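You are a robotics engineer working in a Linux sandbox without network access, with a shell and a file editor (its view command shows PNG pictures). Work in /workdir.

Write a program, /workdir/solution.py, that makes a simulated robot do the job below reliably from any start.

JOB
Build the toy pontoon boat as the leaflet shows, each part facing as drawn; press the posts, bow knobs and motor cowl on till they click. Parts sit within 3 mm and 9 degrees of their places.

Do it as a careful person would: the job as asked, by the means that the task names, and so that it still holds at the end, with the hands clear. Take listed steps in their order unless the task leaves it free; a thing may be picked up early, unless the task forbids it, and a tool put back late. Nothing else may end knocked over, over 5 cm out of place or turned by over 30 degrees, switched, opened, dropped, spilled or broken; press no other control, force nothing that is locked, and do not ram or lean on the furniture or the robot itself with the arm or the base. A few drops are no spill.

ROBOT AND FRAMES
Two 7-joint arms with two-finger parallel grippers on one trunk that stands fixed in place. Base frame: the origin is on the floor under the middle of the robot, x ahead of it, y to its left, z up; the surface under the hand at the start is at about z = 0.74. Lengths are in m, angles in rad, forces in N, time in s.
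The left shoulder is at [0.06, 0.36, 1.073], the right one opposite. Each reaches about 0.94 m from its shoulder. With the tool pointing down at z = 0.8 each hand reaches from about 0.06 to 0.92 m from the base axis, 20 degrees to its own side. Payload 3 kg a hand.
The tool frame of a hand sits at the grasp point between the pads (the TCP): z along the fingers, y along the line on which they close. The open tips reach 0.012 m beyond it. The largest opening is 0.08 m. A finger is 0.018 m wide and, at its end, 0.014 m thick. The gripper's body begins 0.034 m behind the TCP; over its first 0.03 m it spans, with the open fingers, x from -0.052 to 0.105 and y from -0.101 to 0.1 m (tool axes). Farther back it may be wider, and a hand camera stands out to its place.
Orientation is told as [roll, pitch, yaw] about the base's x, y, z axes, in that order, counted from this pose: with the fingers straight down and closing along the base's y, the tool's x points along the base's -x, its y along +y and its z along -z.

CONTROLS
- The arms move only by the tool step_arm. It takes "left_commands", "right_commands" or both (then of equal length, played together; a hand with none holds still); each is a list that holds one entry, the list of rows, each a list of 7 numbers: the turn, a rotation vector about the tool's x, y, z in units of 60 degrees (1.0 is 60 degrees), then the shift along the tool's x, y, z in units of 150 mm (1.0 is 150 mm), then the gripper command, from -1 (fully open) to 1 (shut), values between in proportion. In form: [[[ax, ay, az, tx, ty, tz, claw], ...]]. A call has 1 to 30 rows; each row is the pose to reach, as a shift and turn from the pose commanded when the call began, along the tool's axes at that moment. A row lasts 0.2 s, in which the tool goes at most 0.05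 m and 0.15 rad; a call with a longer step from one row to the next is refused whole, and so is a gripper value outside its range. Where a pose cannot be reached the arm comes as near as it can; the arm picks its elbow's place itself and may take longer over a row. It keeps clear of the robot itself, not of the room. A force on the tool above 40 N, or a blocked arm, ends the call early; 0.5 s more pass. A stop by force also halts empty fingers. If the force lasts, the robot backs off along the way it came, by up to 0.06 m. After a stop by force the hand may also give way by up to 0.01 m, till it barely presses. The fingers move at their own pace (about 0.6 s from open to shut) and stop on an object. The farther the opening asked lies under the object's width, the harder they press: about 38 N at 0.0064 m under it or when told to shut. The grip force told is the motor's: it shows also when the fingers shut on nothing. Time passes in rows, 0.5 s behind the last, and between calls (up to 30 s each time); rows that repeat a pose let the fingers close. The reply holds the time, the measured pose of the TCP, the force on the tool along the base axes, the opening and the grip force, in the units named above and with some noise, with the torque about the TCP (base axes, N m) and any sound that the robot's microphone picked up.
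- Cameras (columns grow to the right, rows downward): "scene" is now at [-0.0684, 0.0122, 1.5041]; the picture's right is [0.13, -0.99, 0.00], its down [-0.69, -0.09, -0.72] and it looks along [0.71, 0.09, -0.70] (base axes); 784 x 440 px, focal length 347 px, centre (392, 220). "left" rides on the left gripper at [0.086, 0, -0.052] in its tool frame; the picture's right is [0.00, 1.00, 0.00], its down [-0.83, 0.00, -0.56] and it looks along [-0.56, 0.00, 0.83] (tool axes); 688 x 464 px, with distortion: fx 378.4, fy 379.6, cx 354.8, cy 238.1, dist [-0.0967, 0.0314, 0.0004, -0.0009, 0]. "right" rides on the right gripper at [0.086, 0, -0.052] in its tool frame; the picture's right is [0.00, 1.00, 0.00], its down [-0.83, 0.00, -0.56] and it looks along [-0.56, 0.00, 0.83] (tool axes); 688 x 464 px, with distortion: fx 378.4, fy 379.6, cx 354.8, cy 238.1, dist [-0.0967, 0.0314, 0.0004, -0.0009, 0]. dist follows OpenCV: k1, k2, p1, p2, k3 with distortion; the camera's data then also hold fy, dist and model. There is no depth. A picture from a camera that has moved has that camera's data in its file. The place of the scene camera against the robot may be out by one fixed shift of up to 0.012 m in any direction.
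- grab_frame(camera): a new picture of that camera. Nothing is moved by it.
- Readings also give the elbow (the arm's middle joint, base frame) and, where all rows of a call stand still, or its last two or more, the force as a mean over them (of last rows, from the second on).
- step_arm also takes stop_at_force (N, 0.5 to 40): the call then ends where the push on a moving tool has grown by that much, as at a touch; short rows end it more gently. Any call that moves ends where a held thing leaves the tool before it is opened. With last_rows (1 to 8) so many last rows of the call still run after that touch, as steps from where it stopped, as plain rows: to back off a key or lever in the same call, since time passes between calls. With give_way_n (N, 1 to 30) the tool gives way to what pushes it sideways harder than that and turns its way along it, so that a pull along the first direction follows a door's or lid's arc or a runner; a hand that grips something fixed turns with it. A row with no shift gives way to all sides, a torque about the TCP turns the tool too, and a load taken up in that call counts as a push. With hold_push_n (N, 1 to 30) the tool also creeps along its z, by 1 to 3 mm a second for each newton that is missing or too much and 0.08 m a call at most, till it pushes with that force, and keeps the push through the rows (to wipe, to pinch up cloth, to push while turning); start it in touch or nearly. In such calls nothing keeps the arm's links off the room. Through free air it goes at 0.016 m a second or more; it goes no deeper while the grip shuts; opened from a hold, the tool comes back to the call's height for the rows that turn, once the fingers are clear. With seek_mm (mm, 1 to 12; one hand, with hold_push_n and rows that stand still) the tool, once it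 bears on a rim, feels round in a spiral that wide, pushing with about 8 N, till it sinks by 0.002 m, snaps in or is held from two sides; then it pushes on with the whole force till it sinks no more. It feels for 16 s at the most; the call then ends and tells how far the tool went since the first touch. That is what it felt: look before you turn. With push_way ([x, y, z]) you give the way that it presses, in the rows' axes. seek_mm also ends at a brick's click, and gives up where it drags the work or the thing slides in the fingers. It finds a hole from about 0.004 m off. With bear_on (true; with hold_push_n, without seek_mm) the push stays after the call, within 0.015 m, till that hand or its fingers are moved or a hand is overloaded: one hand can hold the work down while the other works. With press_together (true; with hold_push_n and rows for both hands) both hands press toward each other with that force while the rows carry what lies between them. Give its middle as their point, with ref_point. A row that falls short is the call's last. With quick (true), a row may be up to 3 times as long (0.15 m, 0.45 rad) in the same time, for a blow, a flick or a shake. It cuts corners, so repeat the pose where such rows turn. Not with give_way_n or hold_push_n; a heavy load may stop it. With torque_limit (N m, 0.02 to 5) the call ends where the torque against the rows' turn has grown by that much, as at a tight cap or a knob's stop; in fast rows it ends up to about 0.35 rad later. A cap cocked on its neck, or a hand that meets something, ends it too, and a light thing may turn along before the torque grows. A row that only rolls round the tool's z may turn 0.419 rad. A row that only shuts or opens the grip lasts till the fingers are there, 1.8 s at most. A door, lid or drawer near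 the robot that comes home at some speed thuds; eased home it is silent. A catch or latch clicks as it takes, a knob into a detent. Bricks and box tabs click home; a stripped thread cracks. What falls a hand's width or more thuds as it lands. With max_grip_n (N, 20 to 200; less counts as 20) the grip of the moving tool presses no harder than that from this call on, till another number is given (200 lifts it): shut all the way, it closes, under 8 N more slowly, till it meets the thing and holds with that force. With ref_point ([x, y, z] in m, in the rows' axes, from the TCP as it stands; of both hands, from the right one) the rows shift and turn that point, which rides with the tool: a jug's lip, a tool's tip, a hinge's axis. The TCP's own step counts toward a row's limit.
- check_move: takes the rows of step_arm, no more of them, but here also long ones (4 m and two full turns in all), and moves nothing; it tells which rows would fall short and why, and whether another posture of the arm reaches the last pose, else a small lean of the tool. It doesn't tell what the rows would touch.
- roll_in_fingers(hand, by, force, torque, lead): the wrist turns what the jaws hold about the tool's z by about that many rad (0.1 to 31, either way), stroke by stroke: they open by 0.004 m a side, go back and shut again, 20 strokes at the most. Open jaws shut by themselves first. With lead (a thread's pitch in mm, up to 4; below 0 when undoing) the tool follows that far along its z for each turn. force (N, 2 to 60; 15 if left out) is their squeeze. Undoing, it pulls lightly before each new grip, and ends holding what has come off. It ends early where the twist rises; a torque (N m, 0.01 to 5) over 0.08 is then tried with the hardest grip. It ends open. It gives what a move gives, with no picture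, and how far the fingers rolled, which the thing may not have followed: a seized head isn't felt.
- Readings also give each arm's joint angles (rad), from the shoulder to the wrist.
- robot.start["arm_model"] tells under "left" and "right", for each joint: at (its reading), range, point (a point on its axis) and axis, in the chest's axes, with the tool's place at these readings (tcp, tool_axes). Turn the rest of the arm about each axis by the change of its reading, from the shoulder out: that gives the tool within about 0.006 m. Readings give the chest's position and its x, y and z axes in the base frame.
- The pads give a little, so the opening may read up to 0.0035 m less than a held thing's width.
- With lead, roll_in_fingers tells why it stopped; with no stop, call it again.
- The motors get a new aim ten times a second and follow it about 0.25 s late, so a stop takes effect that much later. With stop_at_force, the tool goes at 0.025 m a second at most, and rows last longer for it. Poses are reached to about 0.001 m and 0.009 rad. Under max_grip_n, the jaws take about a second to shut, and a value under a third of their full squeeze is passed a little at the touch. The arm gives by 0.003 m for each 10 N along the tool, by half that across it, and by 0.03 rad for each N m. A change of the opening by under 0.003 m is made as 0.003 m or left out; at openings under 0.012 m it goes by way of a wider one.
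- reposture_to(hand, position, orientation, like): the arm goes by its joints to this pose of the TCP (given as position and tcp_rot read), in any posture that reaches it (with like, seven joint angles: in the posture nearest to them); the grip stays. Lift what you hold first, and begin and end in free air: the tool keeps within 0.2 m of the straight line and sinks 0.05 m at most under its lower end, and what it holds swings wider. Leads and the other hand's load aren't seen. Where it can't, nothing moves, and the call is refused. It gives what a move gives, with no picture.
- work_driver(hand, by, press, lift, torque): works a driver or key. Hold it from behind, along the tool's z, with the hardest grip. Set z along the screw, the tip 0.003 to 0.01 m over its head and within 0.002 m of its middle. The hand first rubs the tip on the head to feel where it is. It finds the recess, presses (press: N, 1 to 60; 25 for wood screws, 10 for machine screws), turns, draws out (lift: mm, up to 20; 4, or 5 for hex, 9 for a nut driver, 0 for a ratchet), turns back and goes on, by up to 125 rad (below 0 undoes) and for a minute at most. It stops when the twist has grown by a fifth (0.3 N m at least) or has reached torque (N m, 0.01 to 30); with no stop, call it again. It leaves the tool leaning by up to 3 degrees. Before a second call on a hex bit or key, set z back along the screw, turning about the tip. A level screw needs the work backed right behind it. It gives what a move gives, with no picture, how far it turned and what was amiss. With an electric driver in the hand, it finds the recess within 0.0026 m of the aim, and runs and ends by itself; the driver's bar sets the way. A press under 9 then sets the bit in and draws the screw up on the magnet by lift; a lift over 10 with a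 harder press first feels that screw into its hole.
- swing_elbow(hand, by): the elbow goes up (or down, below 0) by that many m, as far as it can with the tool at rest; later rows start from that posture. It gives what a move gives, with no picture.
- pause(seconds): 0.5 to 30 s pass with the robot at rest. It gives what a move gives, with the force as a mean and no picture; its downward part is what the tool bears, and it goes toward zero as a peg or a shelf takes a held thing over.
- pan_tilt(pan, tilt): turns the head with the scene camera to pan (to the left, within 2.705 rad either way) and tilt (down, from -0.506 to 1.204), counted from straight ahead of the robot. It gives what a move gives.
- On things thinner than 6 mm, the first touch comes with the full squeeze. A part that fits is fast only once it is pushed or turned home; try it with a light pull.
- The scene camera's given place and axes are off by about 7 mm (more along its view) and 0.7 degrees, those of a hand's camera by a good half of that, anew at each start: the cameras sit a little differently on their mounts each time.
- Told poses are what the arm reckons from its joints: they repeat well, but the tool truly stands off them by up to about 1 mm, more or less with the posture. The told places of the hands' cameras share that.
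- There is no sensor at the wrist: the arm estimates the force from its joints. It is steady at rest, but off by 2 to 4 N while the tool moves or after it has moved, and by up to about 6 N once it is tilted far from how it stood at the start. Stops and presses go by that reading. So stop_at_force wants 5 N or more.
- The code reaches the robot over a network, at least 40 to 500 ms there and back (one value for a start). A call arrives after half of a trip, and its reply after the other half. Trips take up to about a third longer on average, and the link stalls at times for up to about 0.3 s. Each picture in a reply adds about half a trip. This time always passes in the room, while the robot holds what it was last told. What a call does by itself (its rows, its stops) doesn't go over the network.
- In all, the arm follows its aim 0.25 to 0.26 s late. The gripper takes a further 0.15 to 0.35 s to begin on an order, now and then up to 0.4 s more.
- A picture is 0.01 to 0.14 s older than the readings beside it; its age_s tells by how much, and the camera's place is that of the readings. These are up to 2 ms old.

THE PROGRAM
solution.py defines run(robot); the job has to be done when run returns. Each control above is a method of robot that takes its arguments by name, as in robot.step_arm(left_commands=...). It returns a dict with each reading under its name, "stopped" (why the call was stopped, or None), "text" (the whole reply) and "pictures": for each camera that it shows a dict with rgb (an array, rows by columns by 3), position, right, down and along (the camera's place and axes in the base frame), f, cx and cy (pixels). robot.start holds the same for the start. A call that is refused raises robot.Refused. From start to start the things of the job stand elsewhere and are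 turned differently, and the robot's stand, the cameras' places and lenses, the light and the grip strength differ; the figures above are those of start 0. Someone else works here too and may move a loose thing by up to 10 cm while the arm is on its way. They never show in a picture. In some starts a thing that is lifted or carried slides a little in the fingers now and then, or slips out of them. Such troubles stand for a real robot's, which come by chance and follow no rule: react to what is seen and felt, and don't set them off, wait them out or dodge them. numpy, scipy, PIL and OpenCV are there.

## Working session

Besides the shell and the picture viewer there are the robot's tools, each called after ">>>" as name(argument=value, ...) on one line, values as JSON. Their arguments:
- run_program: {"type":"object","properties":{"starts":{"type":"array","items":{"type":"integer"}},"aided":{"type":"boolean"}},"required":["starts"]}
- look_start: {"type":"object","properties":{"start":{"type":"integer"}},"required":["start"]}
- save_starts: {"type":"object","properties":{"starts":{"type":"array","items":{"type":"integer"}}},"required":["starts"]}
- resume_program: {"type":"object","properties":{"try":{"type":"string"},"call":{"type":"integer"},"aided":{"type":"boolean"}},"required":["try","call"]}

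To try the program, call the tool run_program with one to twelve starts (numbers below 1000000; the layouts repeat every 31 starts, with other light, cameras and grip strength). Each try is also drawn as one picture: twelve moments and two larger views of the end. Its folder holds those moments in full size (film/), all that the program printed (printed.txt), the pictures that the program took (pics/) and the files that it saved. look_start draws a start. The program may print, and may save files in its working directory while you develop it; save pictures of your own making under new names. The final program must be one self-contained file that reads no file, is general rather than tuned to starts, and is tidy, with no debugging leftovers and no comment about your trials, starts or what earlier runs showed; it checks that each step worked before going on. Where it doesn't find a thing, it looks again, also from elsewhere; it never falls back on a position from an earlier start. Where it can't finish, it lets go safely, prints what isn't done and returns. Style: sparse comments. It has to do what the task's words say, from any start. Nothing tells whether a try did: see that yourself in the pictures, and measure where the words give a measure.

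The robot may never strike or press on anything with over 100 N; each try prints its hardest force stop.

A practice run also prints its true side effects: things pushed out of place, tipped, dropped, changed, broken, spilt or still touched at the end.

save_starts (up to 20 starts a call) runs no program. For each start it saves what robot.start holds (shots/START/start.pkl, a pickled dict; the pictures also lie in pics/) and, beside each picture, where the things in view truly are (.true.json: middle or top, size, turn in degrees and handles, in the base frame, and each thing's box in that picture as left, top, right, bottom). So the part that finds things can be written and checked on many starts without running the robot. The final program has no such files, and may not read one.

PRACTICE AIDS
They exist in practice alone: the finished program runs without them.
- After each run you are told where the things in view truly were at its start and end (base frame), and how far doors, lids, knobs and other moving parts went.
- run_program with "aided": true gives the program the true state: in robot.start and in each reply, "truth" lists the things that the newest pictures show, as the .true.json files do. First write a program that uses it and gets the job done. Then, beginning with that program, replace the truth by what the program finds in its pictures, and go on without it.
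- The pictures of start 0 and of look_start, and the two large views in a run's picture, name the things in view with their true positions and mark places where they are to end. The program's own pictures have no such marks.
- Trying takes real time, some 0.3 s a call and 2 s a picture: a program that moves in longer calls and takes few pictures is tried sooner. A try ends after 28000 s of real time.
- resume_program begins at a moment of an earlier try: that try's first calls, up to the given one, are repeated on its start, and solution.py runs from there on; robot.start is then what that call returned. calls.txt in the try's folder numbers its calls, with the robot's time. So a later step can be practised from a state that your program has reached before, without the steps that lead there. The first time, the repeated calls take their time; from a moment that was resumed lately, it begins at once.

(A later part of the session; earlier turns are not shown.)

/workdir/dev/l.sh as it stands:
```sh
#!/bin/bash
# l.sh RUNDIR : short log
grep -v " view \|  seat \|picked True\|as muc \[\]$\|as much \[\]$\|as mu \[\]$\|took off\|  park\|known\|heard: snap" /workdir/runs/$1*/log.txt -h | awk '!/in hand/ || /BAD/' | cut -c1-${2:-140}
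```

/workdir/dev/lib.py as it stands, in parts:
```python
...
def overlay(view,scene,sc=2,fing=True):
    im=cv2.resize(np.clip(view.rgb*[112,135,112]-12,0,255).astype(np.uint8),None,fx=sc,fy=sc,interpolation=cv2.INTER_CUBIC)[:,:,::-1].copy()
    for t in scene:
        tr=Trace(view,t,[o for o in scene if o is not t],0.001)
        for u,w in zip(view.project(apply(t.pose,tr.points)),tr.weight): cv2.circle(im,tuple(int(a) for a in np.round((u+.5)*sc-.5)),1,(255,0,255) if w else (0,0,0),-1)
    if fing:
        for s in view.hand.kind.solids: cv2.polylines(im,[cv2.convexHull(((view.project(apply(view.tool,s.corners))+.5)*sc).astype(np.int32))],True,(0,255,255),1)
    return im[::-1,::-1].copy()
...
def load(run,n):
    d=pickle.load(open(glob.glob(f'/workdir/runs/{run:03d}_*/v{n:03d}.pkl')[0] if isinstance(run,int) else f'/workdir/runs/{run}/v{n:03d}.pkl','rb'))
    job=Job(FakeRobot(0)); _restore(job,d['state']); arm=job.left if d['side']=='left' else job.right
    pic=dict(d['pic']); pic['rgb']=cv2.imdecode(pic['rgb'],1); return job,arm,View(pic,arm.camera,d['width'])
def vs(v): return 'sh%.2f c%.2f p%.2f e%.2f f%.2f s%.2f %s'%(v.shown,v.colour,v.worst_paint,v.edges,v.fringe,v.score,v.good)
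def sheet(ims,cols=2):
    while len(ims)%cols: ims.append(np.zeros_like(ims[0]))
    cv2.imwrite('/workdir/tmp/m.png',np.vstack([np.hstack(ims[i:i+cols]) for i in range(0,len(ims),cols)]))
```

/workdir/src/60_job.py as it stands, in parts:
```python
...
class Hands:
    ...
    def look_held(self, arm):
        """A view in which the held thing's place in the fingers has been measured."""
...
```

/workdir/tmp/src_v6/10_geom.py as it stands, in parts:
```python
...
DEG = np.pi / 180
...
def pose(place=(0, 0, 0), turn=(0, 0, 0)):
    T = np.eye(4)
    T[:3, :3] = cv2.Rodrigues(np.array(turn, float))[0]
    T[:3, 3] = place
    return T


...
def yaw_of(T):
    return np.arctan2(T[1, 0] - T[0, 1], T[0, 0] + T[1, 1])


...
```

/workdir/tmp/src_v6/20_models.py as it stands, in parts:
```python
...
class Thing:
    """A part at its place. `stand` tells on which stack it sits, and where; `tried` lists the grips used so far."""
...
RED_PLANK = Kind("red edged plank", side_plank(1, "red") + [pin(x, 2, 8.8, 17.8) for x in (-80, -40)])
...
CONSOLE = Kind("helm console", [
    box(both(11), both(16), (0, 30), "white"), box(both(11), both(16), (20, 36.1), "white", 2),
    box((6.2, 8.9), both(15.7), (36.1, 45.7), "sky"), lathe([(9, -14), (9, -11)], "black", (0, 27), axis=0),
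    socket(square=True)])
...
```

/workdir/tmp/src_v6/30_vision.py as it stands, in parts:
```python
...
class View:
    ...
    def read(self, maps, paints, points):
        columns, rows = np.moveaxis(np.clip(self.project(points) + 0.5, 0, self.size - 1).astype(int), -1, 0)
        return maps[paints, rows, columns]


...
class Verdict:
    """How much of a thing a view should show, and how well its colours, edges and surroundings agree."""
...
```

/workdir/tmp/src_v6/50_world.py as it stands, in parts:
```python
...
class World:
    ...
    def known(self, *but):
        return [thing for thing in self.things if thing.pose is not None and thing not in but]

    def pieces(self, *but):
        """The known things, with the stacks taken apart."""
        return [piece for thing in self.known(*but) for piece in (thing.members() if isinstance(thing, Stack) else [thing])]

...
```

>>> run_program(starts=[12,13,14,15,16])

```text
start 12: the program ran to its end; ended at 1404 s after 807 calls; force stops 0; side effects: none; picture: runs/028_start12/film.png
truly, at the start (base frame, m): boat hull middle [0.823, 0.141, 0.768], turned -108.0 degrees; middle plank middle [0.703, 0.392, 0.749], turned 4.0 degrees; red edged plank middle [0.714, 0.614, 0.749], turned 2.0 degrees; green edged plank middle [0.697, 0.497, 0.749], turned 3.0 degrees; toy bench middle [0.655, -0.124, 0.757], turned -88.0 degrees; toy bench middle [0.765, -0.097, 0.757], turned -97.0 degrees; toy bench middle [0.85, -0.092, 0.757], turned -99.0 degrees; helm console middle [0.834, -0.223, 0.763], turned -92.0 degrees; helm chair middle [0.895, -0.178, 0.761], turned -109.0 degrees; toy table middle [0.665, -0.225, 0.756], turned -86.0 degrees; toy cooler middle [0.843, -0.293, 0.752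], turned -123.0 degrees; toy outboard middle [0.842, -0.164, 0.768], turned -95.0 degrees; boat canopy middle [0.606, 0.249, 0.75], turned 7.0 degrees; motor cowl middle [0.739, -0.187, 0.752], turned -121.0 degrees; red bow knob middle [0.56, -0.067, 0.748], turned -120.0 degrees; green bow knob middle [0.651, -0.183, 0.748], turned -112.0 degrees
truly, at the end (base frame, m): boat hull middle [0.691, 0.255, 0.768], turned 0.0 degrees; middle plank middle [0.7, 0.255, 0.787], turned 0.0 degrees; red edged plank middle [0.699, 0.304, 0.787], turned 0.0 degrees; green edged plank middle [0.7, 0.204, 0.787], turned 0.0 degrees; toy bench middle [0.64, 0.306, 0.804], turned 0.0 degrees; toy bench middle [0.758, 0.307, 0.804], turned 0.0 degrees; toy bench middle [0.758, 0.203, 0.804], turned -180.0 degrees; helm console middle [0.665, 0.206, 0.81], turned 1.0 degrees; helm chair middle [0.621, 0.206, 0.808], turned 0.0 degrees; toy table middle [0.758, 0.255, 0.803], turned 99.0 degrees; toy cooler middle [0.62, 0.254, 0.799], turned -180.0 degrees; toy outboard middle [0.537, 0.254, 0.78], turned 0.0 degrees; boat canopy middle [0.639, 0.254, 0.873], turned 0.0 degrees; motor cowl middle [0.537, 0.254, 0.811], turned 61.0 degrees; red bow knob middle [0.812, 0.313, 0.796], turned 31.0 degrees; green bow knob middle [0.813, 0.197, 0.796], turned -83.0 degrees

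start 13: the program ran to its end; ended at 1097 s after 675 calls; force stops 0; side effects: none; picture: runs/028_start13/film.png
truly, at the start (base frame, m): boat hull middle [0.827, 0.142, 0.768], turned -71.0 degrees; middle plank middle [0.691, 0.368, 0.749], turned -1.0 degrees; red edged plank middle [0.675, 0.592, 0.749], turned 12.0 degrees; green edged plank middle [0.698, 0.469, 0.749], turned 0.0 degrees; toy bench middle [0.648, 0.022, 0.757], turned -67.0 degrees; toy bench middle [0.734, -0.106, 0.757], turned -57.0 degrees; toy bench middle [0.867, -0.123, 0.757], turned -56.0 degrees; helm console middle [0.927, -0.21, 0.763], turned -61.0 degrees; helm chair middle [0.633, -0.075, 0.761], turned -104.0 degrees; toy table middle [0.647, -0.159, 0.756], turned -79.0 degrees; toy cooler middle [0.731, -0.319, 0.752], turned -121.0 degrees; toy outboard middle [0.743, -0.252, 0.768], turned -83.0 degrees; boat canopy middle [0.599, 0.223, 0.75], turned 2.0 degrees; motor cowl middle [0.625, -0.236, 0.752], turned -55.0 degrees; red bow knob middle [0.699, -0.183, 0.748], turned -106.0 degrees; green bow knob middle [0.569, -0.171, 0.748], turned -97.0 degrees
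truly, at the end (base frame, m): boat hull middle [0.693, 0.231, 0.768], turned -6.0 degrees; middle plank middle [0.701, 0.23, 0.787], turned -6.0 degrees; red edged plank middle [0.706, 0.279, 0.787], turned -6.0 degrees; green edged plank middle [0.696, 0.18, 0.787], turned -6.0 degrees; toy bench middle [0.647, 0.287, 0.804], turned -6.0 degrees; toy bench middle [0.765, 0.276, 0.804], turned -6.0 degrees; toy bench middle [0.753, 0.173, 0.804], turned 174.0 degrees; helm console middle [0.661, 0.185, 0.81], turned -6.0 degrees; helm chair middle [0.617, 0.189, 0.808], turned -6.0 degrees; toy table middle [0.759, 0.224, 0.803], turned -85.0 degrees; toy cooler middle [0.622, 0.237, 0.799], turned 174.0 degrees; toy outboard middle [0.539, 0.245, 0.78], turned -5.0 degrees; boat canopy middle [0.641, 0.235, 0.873], turned -6.0 degrees; motor cowl middle [0.539, 0.245, 0.811], turned -53.0 degrees; red bow knob middle [0.82, 0.276, 0.796], turned 67.0 degrees; green bow knob middle [0.808, 0.161, 0.796], turned -114.0 degrees

start 14: the program ran to its end; ended at 980 s after 516 calls; force stops 0; side effects: none; picture: runs/028_start14/film.png
truly, at the start (base frame, m): boat hull middle [0.795, 0.165, 0.768], turned -82.0 degrees; middle plank middle [0.679, 0.401, 0.749], turned 6.0 degrees; red edged plank middle [0.744, 0.612, 0.749], turned -8.0 degrees; green edged plank middle [0.719, 0.481, 0.749], turned 0.0 degrees; toy bench middle [0.642, -0.083, 0.757], turned -79.0 degrees; toy bench middle [0.768, -0.131, 0.757], turned -83.0 degrees; toy bench middle [0.862, -0.097, 0.757], turned -89.0 degrees; helm console middle [0.928, -0.176, 0.763], turned -89.0 degrees; helm chair middle [0.798, -0.246, 0.761], turned -63.0 degrees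; toy table middle [0.556, -0.157, 0.756], turned -88.0 degrees; toy cooler middle [0.75, -0.307, 0.752], turned -110.0 degrees; toy outboard middle [0.827, -0.196, 0.768], turned -84.0 degrees; boat canopy middle [0.611, 0.264, 0.75], turned -5.0 degrees; motor cowl middle [0.587, -0.247, 0.752], turned -66.0 degrees; red bow knob middle [0.548, -0.083, 0.748], turned -116.0 degrees; green bow knob middle [0.68, -0.222, 0.748], turned -55.0 degrees
truly, at the end (base frame, m): boat hull middle [0.688, 0.265, 0.768], turned 1.0 degrees; middle plank middle [0.697, 0.265, 0.787], turned 1.0 degrees; red edged plank middle [0.696, 0.315, 0.787], turned 1.0 degrees; green edged plank middle [0.697, 0.215, 0.787], turned 1.0 degrees; toy bench middle [0.637, 0.316, 0.804], turned 1.0 degrees; toy bench middle [0.754, 0.318, 0.804], turned 1.0 degrees; toy bench middle [0.755, 0.214, 0.804], turned -179.0 degrees; helm console middle [0.933, -0.105, 0.752], turned -33.0 degrees; helm chair middle [0.619, 0.216, 0.808], turned 0.0 degrees; toy table middle [0.755, 0.266, 0.803], turned -87.0 degrees; toy cooler middle [0.618, 0.264, 0.799], turned -180.0 degrees; toy outboard middle [0.806, -0.366, 0.768], turned 0.0 degrees; boat canopy middle [0.722, 0.75, 0.75], turned -90.0 degrees; motor cowl middle [0.587, -0.247, 0.752], turned -66.0 degrees; red bow knob middle [0.548, -0.083, 0.748], turned -116.0 degrees; green bow knob middle [0.68, -0.222, 0.748], turned -55.0 degrees
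Stopped, as there is no way to move the helm console. Not mounted: helm console, outboard, green bow knob, red bow knob, motor cowl, post, post, post, post, canopy.

start 15: the program ran to its end; ended at 1304 s after 731 calls; force stops 0; side effects: none; picture: runs/028_start15/film.png
truly, at the start (base frame, m): boat hull middle [0.825, 0.184, 0.768], turned -95.0 degrees; middle plank middle [0.715, 0.426, 0.749], turned -4.0 degrees; red edged plank middle [0.725, 0.622, 0.749], turned 8.0 degrees; green edged plank middle [0.675, 0.502, 0.749], turned 1.0 degrees; toy bench middle [0.645, -0.101, 0.757], turned -90.0 degrees; toy bench middle [0.756, -0.089, 0.757], turned -77.0 degrees; toy bench middle [0.859, -0.117, 0.757], turned -122.0 degrees; helm console middle [0.828, -0.206, 0.763], turned -84.0 degrees; helm chair middle [0.759, -0.174, 0.761], turned -73.0 degrees; toy table middle [0.647, -0.19, 0.756], turned -62.0 degrees; toy cooler middle [0.845, -0.259, 0.752], turned -112.0 degrees; toy outboard middle [0.747, -0.262, 0.768], turned -77.0 degrees; boat canopy middle [0.621, 0.272, 0.75], turned 1.0 degrees; motor cowl middle [0.635, -0.298, 0.752], turned -85.0 degrees; red bow knob middle [0.539, -0.066, 0.748], turned -91.0 degrees; green bow knob middle [0.702, -0.095, 0.748], turned -69.0 degrees
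truly, at the end (base frame, m): boat hull middle [0.701, 0.279, 0.768], turned -4.0 degrees; middle plank middle [0.709, 0.278, 0.787], turned -4.0 degrees; red edged plank middle [0.714, 0.328, 0.787], turned -4.0 degrees; green edged plank middle [0.706, 0.229, 0.787], turned -4.0 degrees; toy bench middle [0.654, 0.334, 0.804], turned -4.0 degrees; toy bench middle [0.772, 0.325, 0.804], turned -5.0 degrees; toy bench middle [0.764, 0.222, 0.804], turned 176.0 degrees; helm console middle [0.671, 0.233, 0.81], turned -4.0 degrees; helm chair middle [0.628, 0.237, 0.808], turned -4.0 degrees; toy table middle [0.767, 0.274, 0.803], turned -68.0 degrees; toy cooler middle [0.629, 0.284, 0.799], turned 176.0 degrees; toy outboard middle [0.547, 0.291, 0.78], turned -4.0 degrees; boat canopy middle [0.65, 0.283, 0.873], turned -4.0 degrees; motor cowl middle [0.547, 0.291, 0.811], turned 93.0 degrees; red bow knob middle [0.827, 0.327, 0.796], turned -108.0 degrees; canopy post middle [0.593, 0.229, 0.829], turned -155.0 degrees

start 16: the program ran to its end; ended at 1707 s after 928 calls; force stops 0; side effects: none; picture: runs/028_start16/film.png
truly, at the start (base frame, m): boat hull middle [0.8, 0.15, 0.768], turned -87.0 degrees; middle plank middle [0.755, 0.416, 0.749], turned 4.0 degrees; red edged plank middle [0.731, 0.604, 0.749], turned 7.0 degrees; green edged plank middle [0.761, 0.493, 0.749], turned -2.0 degrees; toy bench middle [0.565, 0.027, 0.757], turned -82.0 degrees; toy bench middle [0.763, -0.116, 0.757], turned -77.0 degrees; toy bench middle [0.868, -0.093, 0.757], turned -76.0 degrees; helm console middle [0.805, -0.214, 0.763], turned -89.0 degrees; helm chair middle [0.675, -0.134, 0.761], turned -87.0 degrees;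 toy table middle [0.72, -0.198, 0.756], turned -120.0 degrees; toy cooler middle [0.883, -0.255, 0.752], turned -110.0 degrees; toy outboard middle [0.778, -0.279, 0.768], turned -104.0 degrees; boat canopy middle [0.618, 0.272, 0.75], turned -1.0 degrees; motor cowl middle [0.711, -0.257, 0.752], turned -85.0 degrees; red bow knob middle [0.57, -0.068, 0.748], turned -80.0 degrees; green bow knob middle [0.553, -0.205, 0.748], turned -115.0 degrees
truly, at the end (base frame, m): boat hull middle [0.697, 0.25, 0.768], turned -10.0 degrees; middle plank middle [0.705, 0.248, 0.787], turned -10.0 degrees; red edged plank middle [0.714, 0.298, 0.787], turned -10.0 degrees; green edged plank middle [0.696, 0.2, 0.787], turned -10.0 degrees; toy bench middle [0.655, 0.31, 0.804], turned -9.0 degrees; toy bench middle [0.771, 0.29, 0.804], turned -10.0 degrees; toy bench middle [0.753, 0.188, 0.804], turned 170.0 degrees; helm console middle [0.661, 0.208, 0.81], turned -11.0 degrees; helm chair middle [0.619, 0.215, 0.808], turned -10.0 degrees; toy table middle [0.763, 0.239, 0.803], turned 51.0 degrees; toy cooler middle [0.627, 0.262, 0.799], turned -10.0 degrees; toy outboard middle [0.544, 0.276, 0.78], turned -10.0 degrees; boat canopy middle [0.646, 0.259, 0.873], turned 170.0 degrees; motor cowl middle [0.545, 0.276, 0.811], turned 90.0 degrees; red bow knob middle [0.826, 0.287, 0.796], turned 61.0 degrees; green bow knob middle [0.807, 0.172, 0.796], turned -122.0 degrees
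```

```bash
cd /workdir; for s in 12 13 14 15 16; do echo "== $s"; dev/l.sh 028_start$s 190 | grep -v "check True\|push 10 N to -\?[0-2]\.\|STEP\|\] pick \|push 26"; done; dev/l.sh 028_start14 190 | tail -22
```

```text
== 12
[45]     step_arm stopped in row 6 (right hand): the held thing left the tool; the comma 0.0799 0.0 [0.4999, 0.6008, 1.0287] [0.6063, 0.2448, 0.8877] ['heard: thud']
[45] TROUBLE the canopy has slipped out
[46] HUNT canopy
[55]    rummaged 19 3 canopy True [606. 248. 750.] [0. 0. 1.] 0.95/0.89 0.95/0.94 0.95/0.91
[142]    push 10 N to 11.2 False
[287]    push 10 N to 8.0 False
[338]    push 10 N to 8.2 False
[401]    obstacle outboard [ 842. -164.  768.]
[483] TROUBLE there is no room for the helm console
[487]    push 7 N to -55.3 False
[490] HUNT helm console
[497]    rummaged 100 4 helm console True [713. -25. 763.] [0. 0. 1.] 0.86/0.89 0.72/0.93 0.89/0.93
[513]    in hand moved [0. 0. 0.] [0. 0. 0.] sh0.61 c0.60 p0.36 e0.61 f0.32 BAD
[670] REVIEW []
== 13
[101]    picked False w 65.3 [-1.   0.3  0.8]
[119]    push 10 N to 9.3 False
[127]    push 10 N to 10.5 False
[554] REVIEW []
== 14
[170]     step_arm stopped in row 10 (left hand): the held thing left the tool; the comma 0.0 0.0409 [0.6795, 0.1752, 0.8361] [0.5019, -0.5996, 1.0331] []
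[170] TROUBLE the cooler has slipped out
[171] HUNT cooler
[178]    rummaged 43 9 cooler True [675. 173. 751.] [ 0.   -1.    0.03] 0.90/0.86 0.38/0.91 0.90/0.92
[178]    obstacle post [599. 139. 790.]
[214] HUNT cooler
[221]    rummaged 52 9 cooler True [756.  89. 751.] [ 0.   -1.    0.03] 0.86/0.93 0.44/0.89 0.87/0.93
[243] HUNT cooler
[251]    rummaged 58 9 cooler True [755. 453. 753.] [0. 0. 1.] 0.84/0.95 0.82/0.93 0.92/0.98
[371]    obstacle outboard [ 827. -195.  768.]
[503]     step_arm stopped in row 22 (right hand): the held thing left the tool; the comm 0.015 0.0 [0.5001, 0.5984, 1.0289] [0.8006, -0.1443, 0.8408] []
[503] TROUBLE the helm console has slipped out
[504] HUNT helm console
[511]    rummaged 105 4 helm console True [ 932. -105.  753.] [-1.  0.  0.] 0.73/0.92 0.79/0.89 0.73/0.85
[511] TROUBLE there is no way to move the helm console
[512] TROUBLE there is no way to move the helm console
[513] TROUBLE there is no way to move the helm console
[514] TROUBLE there is no way to move the helm console
[515] TROUBLE there is no way to move the helm console
== 15
[232]    push 10 N to 8.3 False
[334]    push 10 N to 7.7 False
[374]    picked False w 23.4 [ 0.4  0.5 -1.9]
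[374] HUNT helm chair
[381]    rummaged 81 4 helm chair True [ 531. -183.  761.] [0. 0. 1.] 0.82/0.89 0.99/0.75 0.89/0.88
[404]    push 10 N to 7.8 False
[609] REVIEW []
== 16
[41]    picked False w 40.1 [-1.8  0.6 -1.5]
[122]    push 10 N to 9.9 False
[130]    push 10 N to 10.3 False
[138]    push 10 N to 10.4 False
[146]    push 10 N to 10.4 False
[154]    push 10 N to 10.1 False
[161]    push 10 N to 10.1 False
[169]    push 10 N to 10.7 False
[177]    push 10 N to 11.0 False
[183]    push 10 N to 9.3 False
[191]    push 10 N to 10.3 False
[199]    push 10 N to 10.5 False
[199] TROUBLE the red edged plank doesn't go onto its pins
[202]    push 7 N to -45.4 False
[205] HUNT red edged plank
[211]    rummaged 54 4 red edged plank True [738. 599. 749.] [0. 0. 1.] 0.86/0.99 0.70/0.98 0.96/0.85
[252]    push 10 N to 8.5 False
[307]    push 10 N to 8.8 False
[315]    push 10 N to 7.6 False
[323]    push 10 N to 9.1 False
[331]    push 10 N to 8.8 False
[398]    picked False w 80.0 [-1.3 -2.2 -2.1]
[398] HUNT post rack
[405]    rummaged 95 2 post rack True [644.  43. 786.] [0. 0. 1.] 0.86/0.96 0.74/0.85 0.86/0.86
[412]    picked False w 80.0 [-1.5 -0.7  0. ]
[412] HUNT post rack
[419]    rummaged 100 2 post rack True [644.  43. 786.] [0. 0. 1.] 0.87/0.96 0.73/0.86 0.83/0.85
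[426]    picked False w 80.0 [-0.1 -1.9 -0.5]
[426] HUNT post rack
[433]    rummaged 105 2 post rack True [644.  43. 786.] [0. 0. 1.] 0.86/0.95 0.75/0.83 0.86/0.80
[585]    push 10 N to 7.4 False
[721]    picked False w 30.8 [-0.5 -0.4  0.3]
[721] HUNT post rack
[728]    rummaged 161 2 post rack True [644.  43. 786.] [0. 0. 1.] 0.83/0.93 0.73/0.84 0.86/0.85
[806] REVIEW []
[439]    check True [-0.06  0.14  0.75] [ 0.06 -0.01  0.1 ] sh1.00 c0.76 p0.76 e0.98 f0.97
[439] STEP 8 helm chair
[439] pick helm chair right at [ 798. -244.  740.] yaw -64 cost 1.38 lean 0 open 23 grip [-8.5  0.  35. ] to [ 660. -110.  740.] 90  
[462] pick helm chair left at [ 660. -110.  740.] yaw 90 cost 0.00 lean 0 open 23 grip [-8.5  0.  35. ] to [617. 216. 787.] 1  
[483]    push 10 N to -1.2 False
[487]    check True [-0.16  0.21 -0.87] [ 0.84  0.2  -0.79] sh1.00 c0.87 p0.87 e0.93 f0.94
[487] STEP 9 helm console
[487] pick helm console right at [ 928. -177.  740.] yaw -89 cost 5.04 lean 40 open 41 grip [-1.5   0.   34.98] to [ 665. -110.  740.] 60  
[503]     step_arm stopped in row 22 (right hand): the held thing left the tool; the comm 0.015 0.0 [0.5001, 0.5984, 1.0289] [0.8006, -0.1443, 0.8408] []
[503] TROUBLE the helm console has slipped out
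[504] STEP 9 helm console
[504] HUNT helm console
[511]    rummaged 105 4 helm console True [ 932. -105.  753.] [-1.  0.  0.] 0.73/0.92 0.79/0.89 0.73/0.85
[511] TROUBLE there is no way to move the helm console
[512] STEP 9 helm console
[512] TROUBLE there is no way to move the helm console
[513] STEP 9 helm console
[513] TROUBLE there is no way to move the helm console
[514] STEP 9 helm console
[514] TROUBLE there is no way to move the helm console
[515] STEP 9 helm console
[515] TROUBLE there is no way to move the helm console
```

View /workdir/runs/028_start14/film.png

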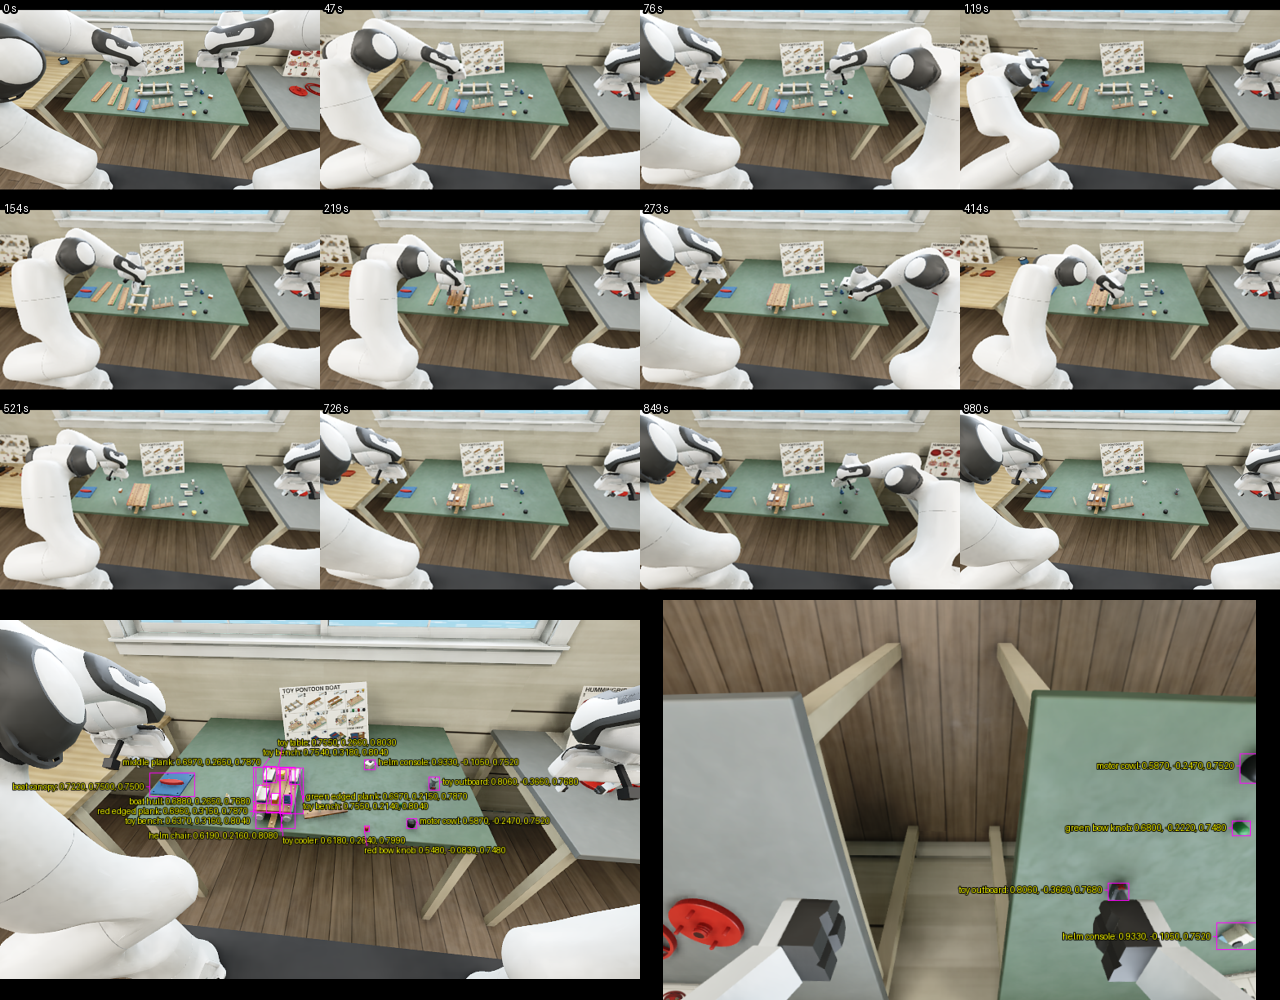

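```bash
cd /workdir && sed -n '/STEP 1 red/,/STEP 2/p' runs/028_start16/log.txt | grep -v "as muc\|as mu \[" | cut -c1-175 | head -42;  sed -n '/STEP 1 red/,/STEP 2/p' runs/028_start16/log.txt | grep -v "as muc\|as mu \[" | cut -c1-175 | tail -22
```

```text
[105] STEP 1 red edged plank
[105] pick red edged plank left at [713. 601. 740.] yaw 7 cost 0.00 lean 0 open 65 grip [ 0.  0. 15.] to [713. 298. 785.] -10  
[107] view 28 left [712.  600.4 844.7] q [-0.33  0.72 -0.04  1.61  0.03  0.81 -0.24] w 65.4 cpu 62
[111] view 29 left [714.1 601.3 790.5] q [-0.33  0.83 -0.03  1.58  0.03  0.74 -0.25] w 65.4 cpu 63
[114]    took off by [ 0.72  0.   -0.25] z 740.0
[115]    picked True w 48.3 [ 0.3  2.1 -1.4]
[117] view 30 left [712.5 297.7 841.9] q [ 0.    0.62  0.1   1.79 -0.08  0.73 -0.02] w 48.3 cpu 64
[117]    in hand moved [-0.02  0.16 -0.1 ] [ 0.08 -0.18 -0.12] sh0.48 c0.60 p0.30 e0.70 f1.00
[117]    seat [712.95 298.6  778.41] -10.00 local [ 0.08 -0.03] sh0.26 c0.66 p0.57 e0.89 f0.98
[119] view 31 left [712.6 298.9 815.7] q [ 0.01  0.67  0.09  1.79 -0.1   0.68 -0.02] w 48.3 cpu 66
[119]    in hand moved [-0.03  0.09  0.25] [ 0.04 -0.08  0.04] sh0.48 c0.60 p0.30 e0.69 f1.00
[119]    seat [712.83 298.93 778.85] -10.06 local [0.1  0.06] sh0.25 c0.63 p0.60 e0.90 f1.00
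[122]    push 10 N to 9.9 False
[124] view 32 left [712.3 298.9 842.1] q [ 0.    0.62  0.1   1.79 -0.08  0.74 -0.04] w 48.3 cpu 68
[124]    in hand moved [-0.02 -0.06 -0.22] [ 0.05 -0.11  0.04] sh0.48 c0.59 p0.30 e0.70 f1.00
[124]    seat [713.13 298.34 778.66] -9.98 local [ 0.04 -0.04] sh0.27 c0.67 p0.58 e0.90 f0.97
[126] view 33 left [712.3 298.1 815.7] q [ 0.01  0.68  0.09  1.78 -0.09  0.69 -0.02] w 48.3 cpu 70
[126]    in hand moved [-0.01  0.11  0.33] [ 0.02 -0.04  0.03] sh0.48 c0.59 p0.30 e0.69 f1.00
[126]    seat [713.11 298.36 778.5 ] -9.94 local [ 0.17 -0.1 ] sh0.25 c0.62 p0.59 e0.86 f1.00
[130]    push 10 N to 10.3 False
[132] view 34 left [711.8 297.9 841.8] q [ 0.01  0.63  0.09  1.79 -0.09  0.74 -0.03] w 48.3 cpu 72
[132]    in hand moved [-0.02 -0.09 -0.29] [ 0.04 -0.08  0.01] sh0.48 c0.59 p0.30 e0.70 f1.00
[132]    seat [713.19 298.33 778.47] -10.00 local [ 0.11 -0.05] sh0.27 c0.67 p0.57 e0.88 f1.00
[134] view 35 left [712.2 297.9 815.1] q [ 0.01  0.68  0.09  1.79 -0.09  0.69 -0.02] w 48.3 cpu 74
[134]    in hand moved [-0.02  0.02  0.06] [ 0.03 -0.05  0.02] sh0.48 c0.60 p0.30 e0.70 f1.00
[134]    seat [713.07 298.31 778.29] -9.97 local [ 0.15 -0.09] sh0.25 c0.62 p0.59 e0.91 f1.00
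[138]    push 10 N to 10.4 False
[140] view 36 left [712.1 298.2 841.9] q [ 0.01  0.63  0.09  1.79 -0.09  0.74 -0.03] w 48.3 cpu 76
[140]    in hand moved [-0.01  0.03  0.11] [ 0.03 -0.07 -0.04] sh0.48 c0.60 p0.30 e0.70 f1.00
[140]    seat [713.25 298.39 778.35] -9.97 local [ 0.07 -0.01] sh0.27 c0.67 p0.57 e0.88 f0.98
[142] view 37 left [712.1 298.6 815.3] q [ 0.02  0.68  0.09  1.78 -0.09  0.7  -0.02] w 48.3 cpu 77
[142]    in hand moved [-0.01  0.01  0.04] [ 0.01 -0.02  0.01] sh0.48 c0.59 p0.30 e0.69 f1.00
[142]    seat [713.3  298.33 778.29] -10.00 local [ 0.13 -0.07] sh0.25 c0.63 p0.60 e0.88 f1.00
[146]    push 10 N to 10.4 False
[148] view 38 left [712.4 298.6 841.1] q [ 0.01  0.63  0.09  1.78 -0.09  0.74 -0.03] w 48.3 cpu 79
[148]    in hand moved [-0.15 -0.04 -0.14] [ 0.03 -0.02  0.02] sh0.48 c0.59 p0.30 e0.70 f1.00
[148]    seat [713.32 298.66 778.45] -10.02 local [ 0.09 -0.02] sh0.27 c0.67 p0.59 e0.89 f1.00
[150] view 39 left [712.1 298.7 816.2] q [ 0.02  0.68  0.08  1.78 -0.09  0.7  -0.02] w 48.3 cpu 81
[150]    in hand moved [-0.01  0.01  0.03] [ 0.01 -0.02  0.02] sh0.48 c0.59 p0.30 e0.70 f1.00
[150]    seat [713.13 298.82 778.68] -10.06 local [0.05 0.03] sh0.25 c0.64 p0.60 e0.88 f1.00
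[154]    push 10 N to 10.1 False
[156] view 40 left [712.1 298.6 842.1] q [ 0.02  0.63  0.09  1.78 -0.08  0.75 -0.03] w 48.3 cpu 83
[205] STEP 1 red edged plank
[205] HUNT red edged plank
[207] view 52 left [718.1 598.4 992.8] q [-0.61  0.56  0.34  1.51 -0.21  1.11 -2.15] w 80.0 cpu 105
[209] view 53 left [715.2 599.7 992.7] q [-0.35  0.53  0.    1.52  0.    1.09 -0.17] w 80.0 cpu 105
[211] view 54 left [716.6 599.5 992.8] q [-0.08  0.56 -0.34  1.52  0.19  1.1   1.81] w 80.0 cpu 105
[211]    rummaged 54 4 red edged plank True [738. 599. 749.] [0. 0. 1.] 0.86/0.99 0.70/0.98 0.96/0.85
[211] pick red edged plank left at [738. 599. 740.] yaw 0 cost 0.25 lean 0 open 65 grip [ 0.  0. 15.] to [713. 299. 786.] -10  
[213] view 55 left [736.1 598.9 844.8] q [-0.41  0.79  0.09  1.48 -0.09  0.87 -0.29] w 65.0 cpu 117
[218] view 56 left [736.9 599.5 790.6] q [-0.41  0.9   0.08  1.45 -0.09  0.8  -0.28] w 65.0 cpu 117
[223]    took off by [0.06 0.   0.3 ] z 740.4
[224]    picked True w 48.6 [-0.5 -1.4 -1.3]
[226] view 57 left [711.6 298.2 841.2] q [-0.06  0.63  0.16  1.8  -0.14  0.72  0.  ] w 48.6 cpu 118
[226]    in hand moved [ 0.26 -0.13 -0.14] [-0.23  0.48 -0.4 ] sh0.48 c0.56 p0.51 e0.97 f1.00
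[226]    seat [713.32 298.42 778.64] -10.03 local [ 0.12 -0.03] sh0.26 c0.66 p0.56 e0.90 f1.00
[228] view 58 left [713.8 299.2 815.4] q [-0.07  0.68  0.18  1.79 -0.17  0.67  0.02] w 48.6 cpu 118
[228]    in hand moved [ 0.05 -0.02  0.  ] [-0.09  0.12 -0.02] sh0.48 c0.54 p0.45 e0.96 f1.00
[228]    seat [713.37 298.27 778.37] -10.00 local [ 0.18 -0.12] sh0.25 c0.61 p0.59 e0.87 f1.00
[231]    push 10 N to -0.6 False
[235] view 59 left [713.9 297.6 869.2] q [-0.08  0.58  0.19  1.8  -0.15  0.77  0.01] w 56.6 cpu 119
[235]    seat [713.61 298.35 778.19] -10.00 local [0.   0.03] sh0.46 c0.56 p0.48 e0.85 f0.72
[235]    check True [0.15 0.45 0.23] [-0.01  0.02 -0.01] sh0.75 c0.47 p0.39 e0.99 f0.67
[235] STEP 2 green edged plank
```

```bash
cd /workdir && cat > tmp/t1.py <<'E'
exec(open('/workdir/dev/lib.py').read())
run='028_start16'
last=None
for n in range(2,32):
    job,arm,v=load(run,n); w=job.world
    t=next(t for t in w.things if t.kind is RED_PLANK)
    if t.pose is not None:
        print(n,arm.side,(t.pose[:3,3]*1e3).round(1),'%.1f'%(yaw_of(t.pose)/DEG),vs(Verdict(v,t,w.known(t))))
ims=[]
for n in (28,30):
    job,arm,v=load(run,n); w=job.world
    t=next(t for t in w.things if t.kind is RED_PLANK)
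    ims.append(overlay(v,[t],1))
sheet(ims)
E
timeout 550 python3 tmp/t1.py
```

```text
3 left [713.2 600.7 740. ] 7.2 sh1.00 c0.76 p0.57 e0.76 f0.95 s2.00 True
4 left [713.  600.3 740. ] 7.2 sh0.89 c0.80 p0.21 e0.87 f0.52 s1.93 True
5 left [712.8 600.7 740. ] 7.3 sh0.00 c0.00 p0.00 e0.00 f0.00 s0.00 False
6 left [712.7 600.7 740. ] 7.3 sh0.00 c0.00 p0.00 e0.00 f0.00 s0.00 False
7 left [712.7 600.6 740. ] 7.3 sh0.00 c0.00 p0.00 e0.00 f0.00 s0.00 False
8 left [712.7 600.5 740. ] 7.3 sh0.00 c0.00 p0.00 e0.00 f0.00 s0.00 False
9 right [712.7 600.5 740. ] 7.3 sh0.00 c0.00 p0.00 e0.00 f0.00 s0.00 False
10 right [712.7 600.5 740. ] 7.3 sh0.00 c0.00 p0.00 e0.00 f0.00 s0.00 False
11 right [712.7 600.5 740. ] 7.3 sh0.00 c0.00 p0.00 e0.00 f0.00 s0.00 False
12 right [712.7 600.5 740. ] 7.3 sh0.00 c0.00 p0.00 e0.00 f0.00 s0.00 False
13 right [712.7 600.5 740. ] 7.3 sh0.00 c0.00 p0.00 e0.00 f0.00 s0.00 False
14 right [712.7 600.5 740. ] 7.3 sh0.00 c0.00 p0.00 e0.00 f0.00 s0.00 False
15 left [712.7 600.5 740. ] 7.3 sh0.00 c0.00 p0.00 e0.00 f0.00 s0.00 False
16 left [712.7 600.5 740. ] 7.3 sh0.00 c0.00 p0.00 e0.00 f0.00 s0.00 False
17 left [712.7 600.5 740. ] 7.3 sh0.00 c0.00 p0.00 e0.00 f0.00 s0.00 False
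18 left [712.7 600.5 740. ] 7.3 sh0.00 c0.00 p0.00 e0.00 f0.00 s0.00 False
19 left [712.7 600.5 740. ] 7.3 sh0.00 c0.00 p0.00 e0.00 f0.00 s0.00 False
20 left [712.7 600.5 740. ] 7.3 sh0.00 c0.00 p0.00 e0.00 f0.00 s0.00 False
21 left [712.7 600.5 740. ] 7.3 sh0.00 c0.00 p0.00 e0.00 f0.00 s0.00 False
22 left [712.7 600.5 740. ] 7.3 sh0.00 c0.00 p0.00 e0.00 f0.00 s0.00 False
23 left [712.7 600.5 740. ] 7.3 sh0.10 c0.89 p0.90 e0.47 f0.77 s1.75 False
24 left [712.7 600.5 740. ] 7.3 sh0.00 c0.00 p0.00 e0.00 f0.00 s0.00 False
25 left [712.7 600.5 740. ] 7.3 sh0.00 c0.00 p0.00 e0.00 f0.00 s0.00 False
26 left [712.7 600.5 740. ] 7.3 sh0.00 c0.00 p0.00 e0.00 f0.00 s0.00 False
27 left [712.7 600.5 740. ] 7.3 sh0.00 c0.00 p0.00 e0.00 f0.00 s0.00 False
28 left [712.7 600.5 740. ] 7.3 sh0.78 c0.60 p0.15 e0.76 f0.91 s1.82 True
29 left [713.9 600.9 740. ] 7.3 sh0.73 c0.58 p0.27 e0.69 f0.68 s1.61 False
30 left [713.2 297.6 826.7] -9.8 sh0.48 c0.60 p0.30 e0.69 f1.00 s1.79 True
31 left [713.4 298.9 800.6] -10.2 sh0.48 c0.60 p0.30 e0.69 f1.00 s1.79 True
```

View /workdir/tmp/m.png

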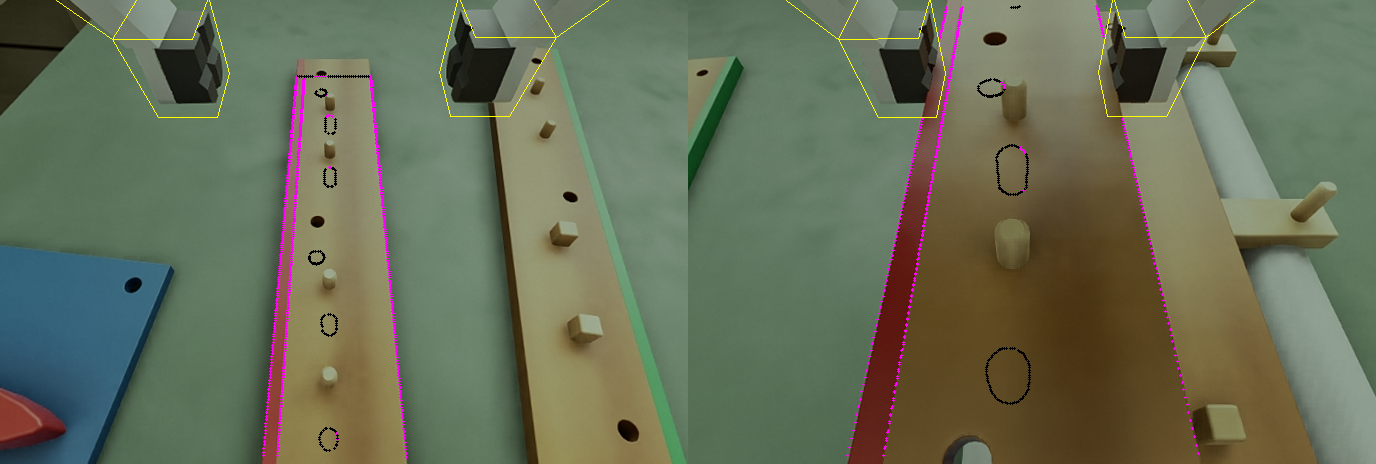

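```bash
cd /workdir && grep -B6 "HUNT post rack" runs/028_start16/log.txt | grep -v "as muc\|as mu \[" | cut -c1-170; sed -n '/^\[46[0-9]\]/,/^\[52[0-9]\]/p' runs/028_start12/log.txt | grep -v "as muc\|as mu \[" | cut -c1-170; sed -n '/STEP 9/,/HUNT/p' runs/028_start14/log.txt | head -14 | cut -c1-250
```

```text
[391]    check True [ 0.6  -0.13 -0.2 ] [0.01 0.35 0.  ] sh1.00 c0.46 p0.41 e0.95 f0.35
[391] STEP 5 bench
[391] pick bench left at [568.  26. 740.] yaw -83 cost 1.62 lean 0 open 80 grip [ 0.  0. 15.] to [770. 495. 740.] 0  
[393] view 91 left [568.9  24.9 845.4] q [ 0.5   0.51  0.09  1.99 -0.07  0.65  0.75] w 80.0 cpu 148
[397] view 92 left [565.5  26.7 790.4] q [ 0.52  0.61  0.07  1.99 -0.09  0.54  0.78] w 80.0 cpu 149
[398]    picked False w 80.0 [-1.3 -2.2 -2.1]
[398] HUNT post rack
--
[405] view 95 left [644.2  43.1 968.7] q [-0.15  0.58  0.77  1.71 -0.46  1.04 -3.04] w 80.0 cpu 151
[405]    rummaged 95 2 post rack True [644.  43. 786.] [0. 0. 1.] 0.86/0.96 0.74/0.85 0.86/0.86
[405] pick bench left at [567.  27. 740.] yaw -83 cost 1.97 lean 0 open 80 grip [ 0.  0. 15.] to [655. 515. 740.] -150  
[408] view 96 left [566.   27.3 845.3] q [ 0.52  0.5   0.07  2.   -0.06  0.65  0.74] w 80.0 cpu 161
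[411] view 97 left [565.5  27.3 789.5] q [ 0.53  0.61  0.06  1.99 -0.07  0.53  0.76] w 80.0 cpu 162
[412]    picked False w 80.0 [-1.5 -0.7  0. ]
[412] HUNT post rack
--
[419] view 100 left [644.8  43.4 968.8] q [-0.12  0.57  0.73  1.7  -0.43  1.05 -3.06] w 80.0 cpu 163
[419]    rummaged 100 2 post rack True [644.  43. 786.] [0. 0. 1.] 0.87/0.96 0.73/0.86 0.83/0.85
[419] pick bench left at [567.  27. 740.] yaw -83 cost 2.37 lean 0 open 80 grip [ 0.  0. 15.] to [800. 510. 740.] 0  
[422] view 101 left [566.3  26.1 845.6] q [ 0.55  0.49  0.04  2.01 -0.03  0.63  0.73] w 80.0 cpu 172
[425] view 102 left [565.9  26.9 789.6] q [ 0.55  0.61  0.03  1.99 -0.04  0.54  0.74] w 80.0 cpu 173
[426]    picked False w 80.0 [-0.1 -1.9 -0.5]
[426] HUNT post rack
--
[710]    push 26 N to -0.9 True
[713] STEP 12 red bow knob
[713] pick red bow knob left at [571. -68. 740.] yaw 1 cost 0.02 lean 0 open 31 grip [ 0.  0. 16.] to [826. 286. 787.] -11  
[715] view 157 left [572.  -68.9 845.7] q [ 0.53  0.66  0.19  1.73 -0.17  0.78  0.81] w 30.8 cpu 226
[720] view 158 left [571.1 -68.  791. ] q [ 0.54  0.76  0.17  1.72 -0.19  0.68  0.82] w 30.8 cpu 227
[721]    picked False w 30.8 [-0.5 -0.4  0.3]
[721] HUNT post rack
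[460] view 93 left [611.5 205.6 834.9] q [-0.3   0.53  0.56  2.11 -0.48  0.64 -0.97] w 7.0 cpu 116
[460]    in hand moved [-0.05 -0.01  0.13] [ 0.   -0.01  0.01] sh0.69 c0.91 p0.91 e0.96 f0.91
[460]    seat [620.   205.83 786.67] -0.02 local [-0.47  0.06] sh0.36 c0.86 p0.76 e0.82 f0.74
[463]    push 10 N to -0.6 False
[467] view 94 left [610.9 206.1 890.6] q [-0.36  0.41  0.64  2.13 -0.37  0.71 -1.05] w 15.1 cpu 117
[467]    seat [620.54 205.55 787.37] 0.10 local [-0.08 -0.11] sh0.42 c0.84 p0.74 e0.77 f0.80
[467]    check True [-0.31  0.49 -0.51] [ 1.14  0.1  -0.34] sh1.00 c0.87 p0.87 e0.97 f0.89
[467] STEP 9 helm console
[467] pick helm console right at [ 834. -224.  740.] yaw -92 cost 1.49 lean 0 open 48 grip [ 0.  0. 25.] to [705. -20. 740.] 180  
[468]    park left [-0.79 -0.09  0.29  2.27  0.03  0.95 -0.52]
[468]    parked [-0.79 -0.09  0.29  2.27  0.03  0.95 -0.52] [0.5  0.6  1.03]
[470] view 95 right [ 835.  -223.7  856.5] q [-0.02  1.11  0.36  0.93 -0.36  1.16 -1.24] w 48.1 cpu 128
[475] view 96 right [ 834.1 -223.2  799.7] q [-0.    1.2   0.35  0.9  -0.36  1.09 -1.23] w 48.1 cpu 129
[480]    took off by [ 0.21  0.   -0.34] z 739.6
[481]    picked True w 32.1 [-0.2 -1.3 -1.5]
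[483] view 97 right [703.8 -19.5 829.8] q [ 0.37  0.86  0.15  1.41 -0.15  0.88  0.56] w 32.1 cpu 129
[483]    in hand moved [ 4.72  0.19 -9.05] [ -0.04 -20.96  -0.16] sh0.41 c0.45 p0.47 e0.93 f0.12
[483] TROUBLE there is no room for the helm console
[487]    push 7 N to -55.3 False
[490] STEP 9 helm console
[490] HUNT helm console
[493] view 98 right [704.  -24.5 920.7] q [ 0.54  0.71 -0.08  1.41  0.05  1.02  1.72] w 79.9 cpu 130
[495] view 99 right [703.6 -25.5 921.2] q [ 0.37  0.71  0.14  1.41 -0.1   1.02  0.7 ] w 79.9 cpu 130
[497] view 100 right [704.7 -25.8 921.4] q [ 0.12  0.77  0.48  1.41 -0.38  1.06 -1.24] w 79.9 cpu 131
[497]    rummaged 100 4 helm console True [713. -25. 763.] [0. 0. 1.] 0.86/0.89 0.72/0.93 0.89/0.93
[497] pick helm console left at [715. -25. 740.] yaw -1 cost 0.11 lean 0 open 48 grip [ 0.  0. 25.] to [666. 206. 787.] 0  
[498]    park right [-0.53 -0.09  0.03  2.28 -0.    0.95 -0.49]
[498]    parked [-0.53 -0.09  0.03  2.28 -0.    0.95 -0.49] [ 0.5  -0.6   1.03]
[500] view 101 left [714.6 -26.3 857. ] q [ 0.25  0.99  0.44  1.18 -0.42  1.07  0.71] w 48.1 cpu 135
[505] view 102 left [714.3 -27.5 800.2] q [ 0.25  1.09  0.44  1.16 -0.46  0.99  0.72] w 48.1 cpu 135
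[508]    took off by [-0.35  0.   -0.3 ] z 740.3
[509]    picked True w 32.1 [-0.9  1.8 -1.3]
[511] view 103 left [665.7 205.7 852.3] q [-0.22  0.6   0.5   1.91 -0.41  0.74  0.51] w 32.1 cpu 136
[511]    in hand moved [-0.03  0.03 -0.1 ] [0.09 0.19 0.59] sh0.61 c0.62 p0.45 e0.71 f0.51
[511]    seat [665.92 205.76 786.82] 0.08 local [ 0.15 -0.03] sh0.54 c0.74 p0.64 e0.82 f0.94
[513] view 104 left [666.2 205.4 824.3] q [-0.2   0.65  0.46  1.9  -0.44  0.69  0.54] w 32.1 cpu 138
[513]    in hand moved [0. 0. 0.] [0. 0. 0.] sh0.61 c0.60 p0.36 e0.61 f0.32 BAD
[513]    seat [665.86 205.74 786.73] -0.01 local [ 0.35 -0.01] sh0.44 c0.71 p0.58 e0.79 f0.92
[515]    push 10 N to 0.4 False
[519] view 105 left [665.6 206.  882.1] q [-0.22  0.54  0.5   1.91 -0.37  0.78  0.49] w 40.0 cpu 140
[519]    seat [665.7  205.76 787.24] 0.22 local [ 0.09 -0.05] sh0.70 c0.76 p0.52 e0.77 f1.00
[519]    check True [-0.18 -0.07  0.38] [-0.1   0.13  0.49] sh1.00 c0.70 p0.59 e0.89 f0.58
[519] STEP 10 outboard
[519] pick outboard right at [ 805. -365.  740.] yaw -120 cost 0.60 lean 0 open 46 grip [ 0.  0. 43.] to [720.  15. 740.] -30  
[520]    park left [-0.76 -0.09  0.26  2.28  0.03  0.94 -0.52]
[487] STEP 9 helm console
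[487] pick helm console right at [ 928. -177.  740.] yaw -89 cost 5.04 lean 40 open 41 grip [-1.5   0.   34.98] to [ 665. -110.  740.] 60  
[488]    park left [-0.78 -0.09  0.28  2.29  0.03  0.95 -0.52]
[488]    parked [-0.78 -0.09  0.28  2.29  0.03  0.95 -0.52] [0.5  0.6  1.03]
[491] view 101 right [ 927.5 -174.8  867. ] q [ 0.2   1.18  0.01  0.97 -0.39  0.33 -2.63] w 40.9 cpu 146
[496] view 102 right [ 927.4 -175.3  810.5] q [ 0.2   1.33  0.    0.84 -0.4   0.31 -2.62] w 40.9 cpu 146
[501]    took off by [0.06 0.   0.04] z 739.9
[502]    picked True w 24.6 [ 1.2  1.  -0.6]
[503]     step_arm stopped in row 22 (right hand): the held thing left the tool; the comm 0.015 0.0 [0.5001, 0.5984, 1.0289] [0.8006, -0.1443, 0.8408] []
[503] TROUBLE the helm console has slipped out
[504] STEP 9 helm console
[504] HUNT helm console
[512] STEP 9 helm console
[512] TROUBLE there is no way to move the helm console
```

```bash
cd /workdir && cat > tmp/t1.py <<'E'
exec(open('/workdir/dev/lib.py').read())
ims=[]
for run,n in (('028_start16',92),('028_start16',158)):
    job,arm,v=load(run,n); w=job.world; t=w.rack
    vd=Verdict(v,t,w.known(t)); print(vs(vd),vd.enough)
    ims.append(overlay(v,[t],1))
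job,arm,v=load('028_start12',97); arm.view=lambda: v; job.look_held(arm); t=arm.held; v.hand=Thing(v.hand.pieces[0][0],v.tool); ims.append(overlay(v,[t],1))
job,arm,v=load('028_start14',102); t=next(t for t in job.world.things if t.kind is CONSOLE); ims.append(overlay(v,[t],1))
sheet(ims)
E
timeout 550 python3 tmp/t1.py
```

```text
sh0.37 c0.22 p0.20 e0.43 f0.32 s0.81 False True
sh0.30 c0.21 p0.24 e0.36 f0.24 s0.69 False True
```

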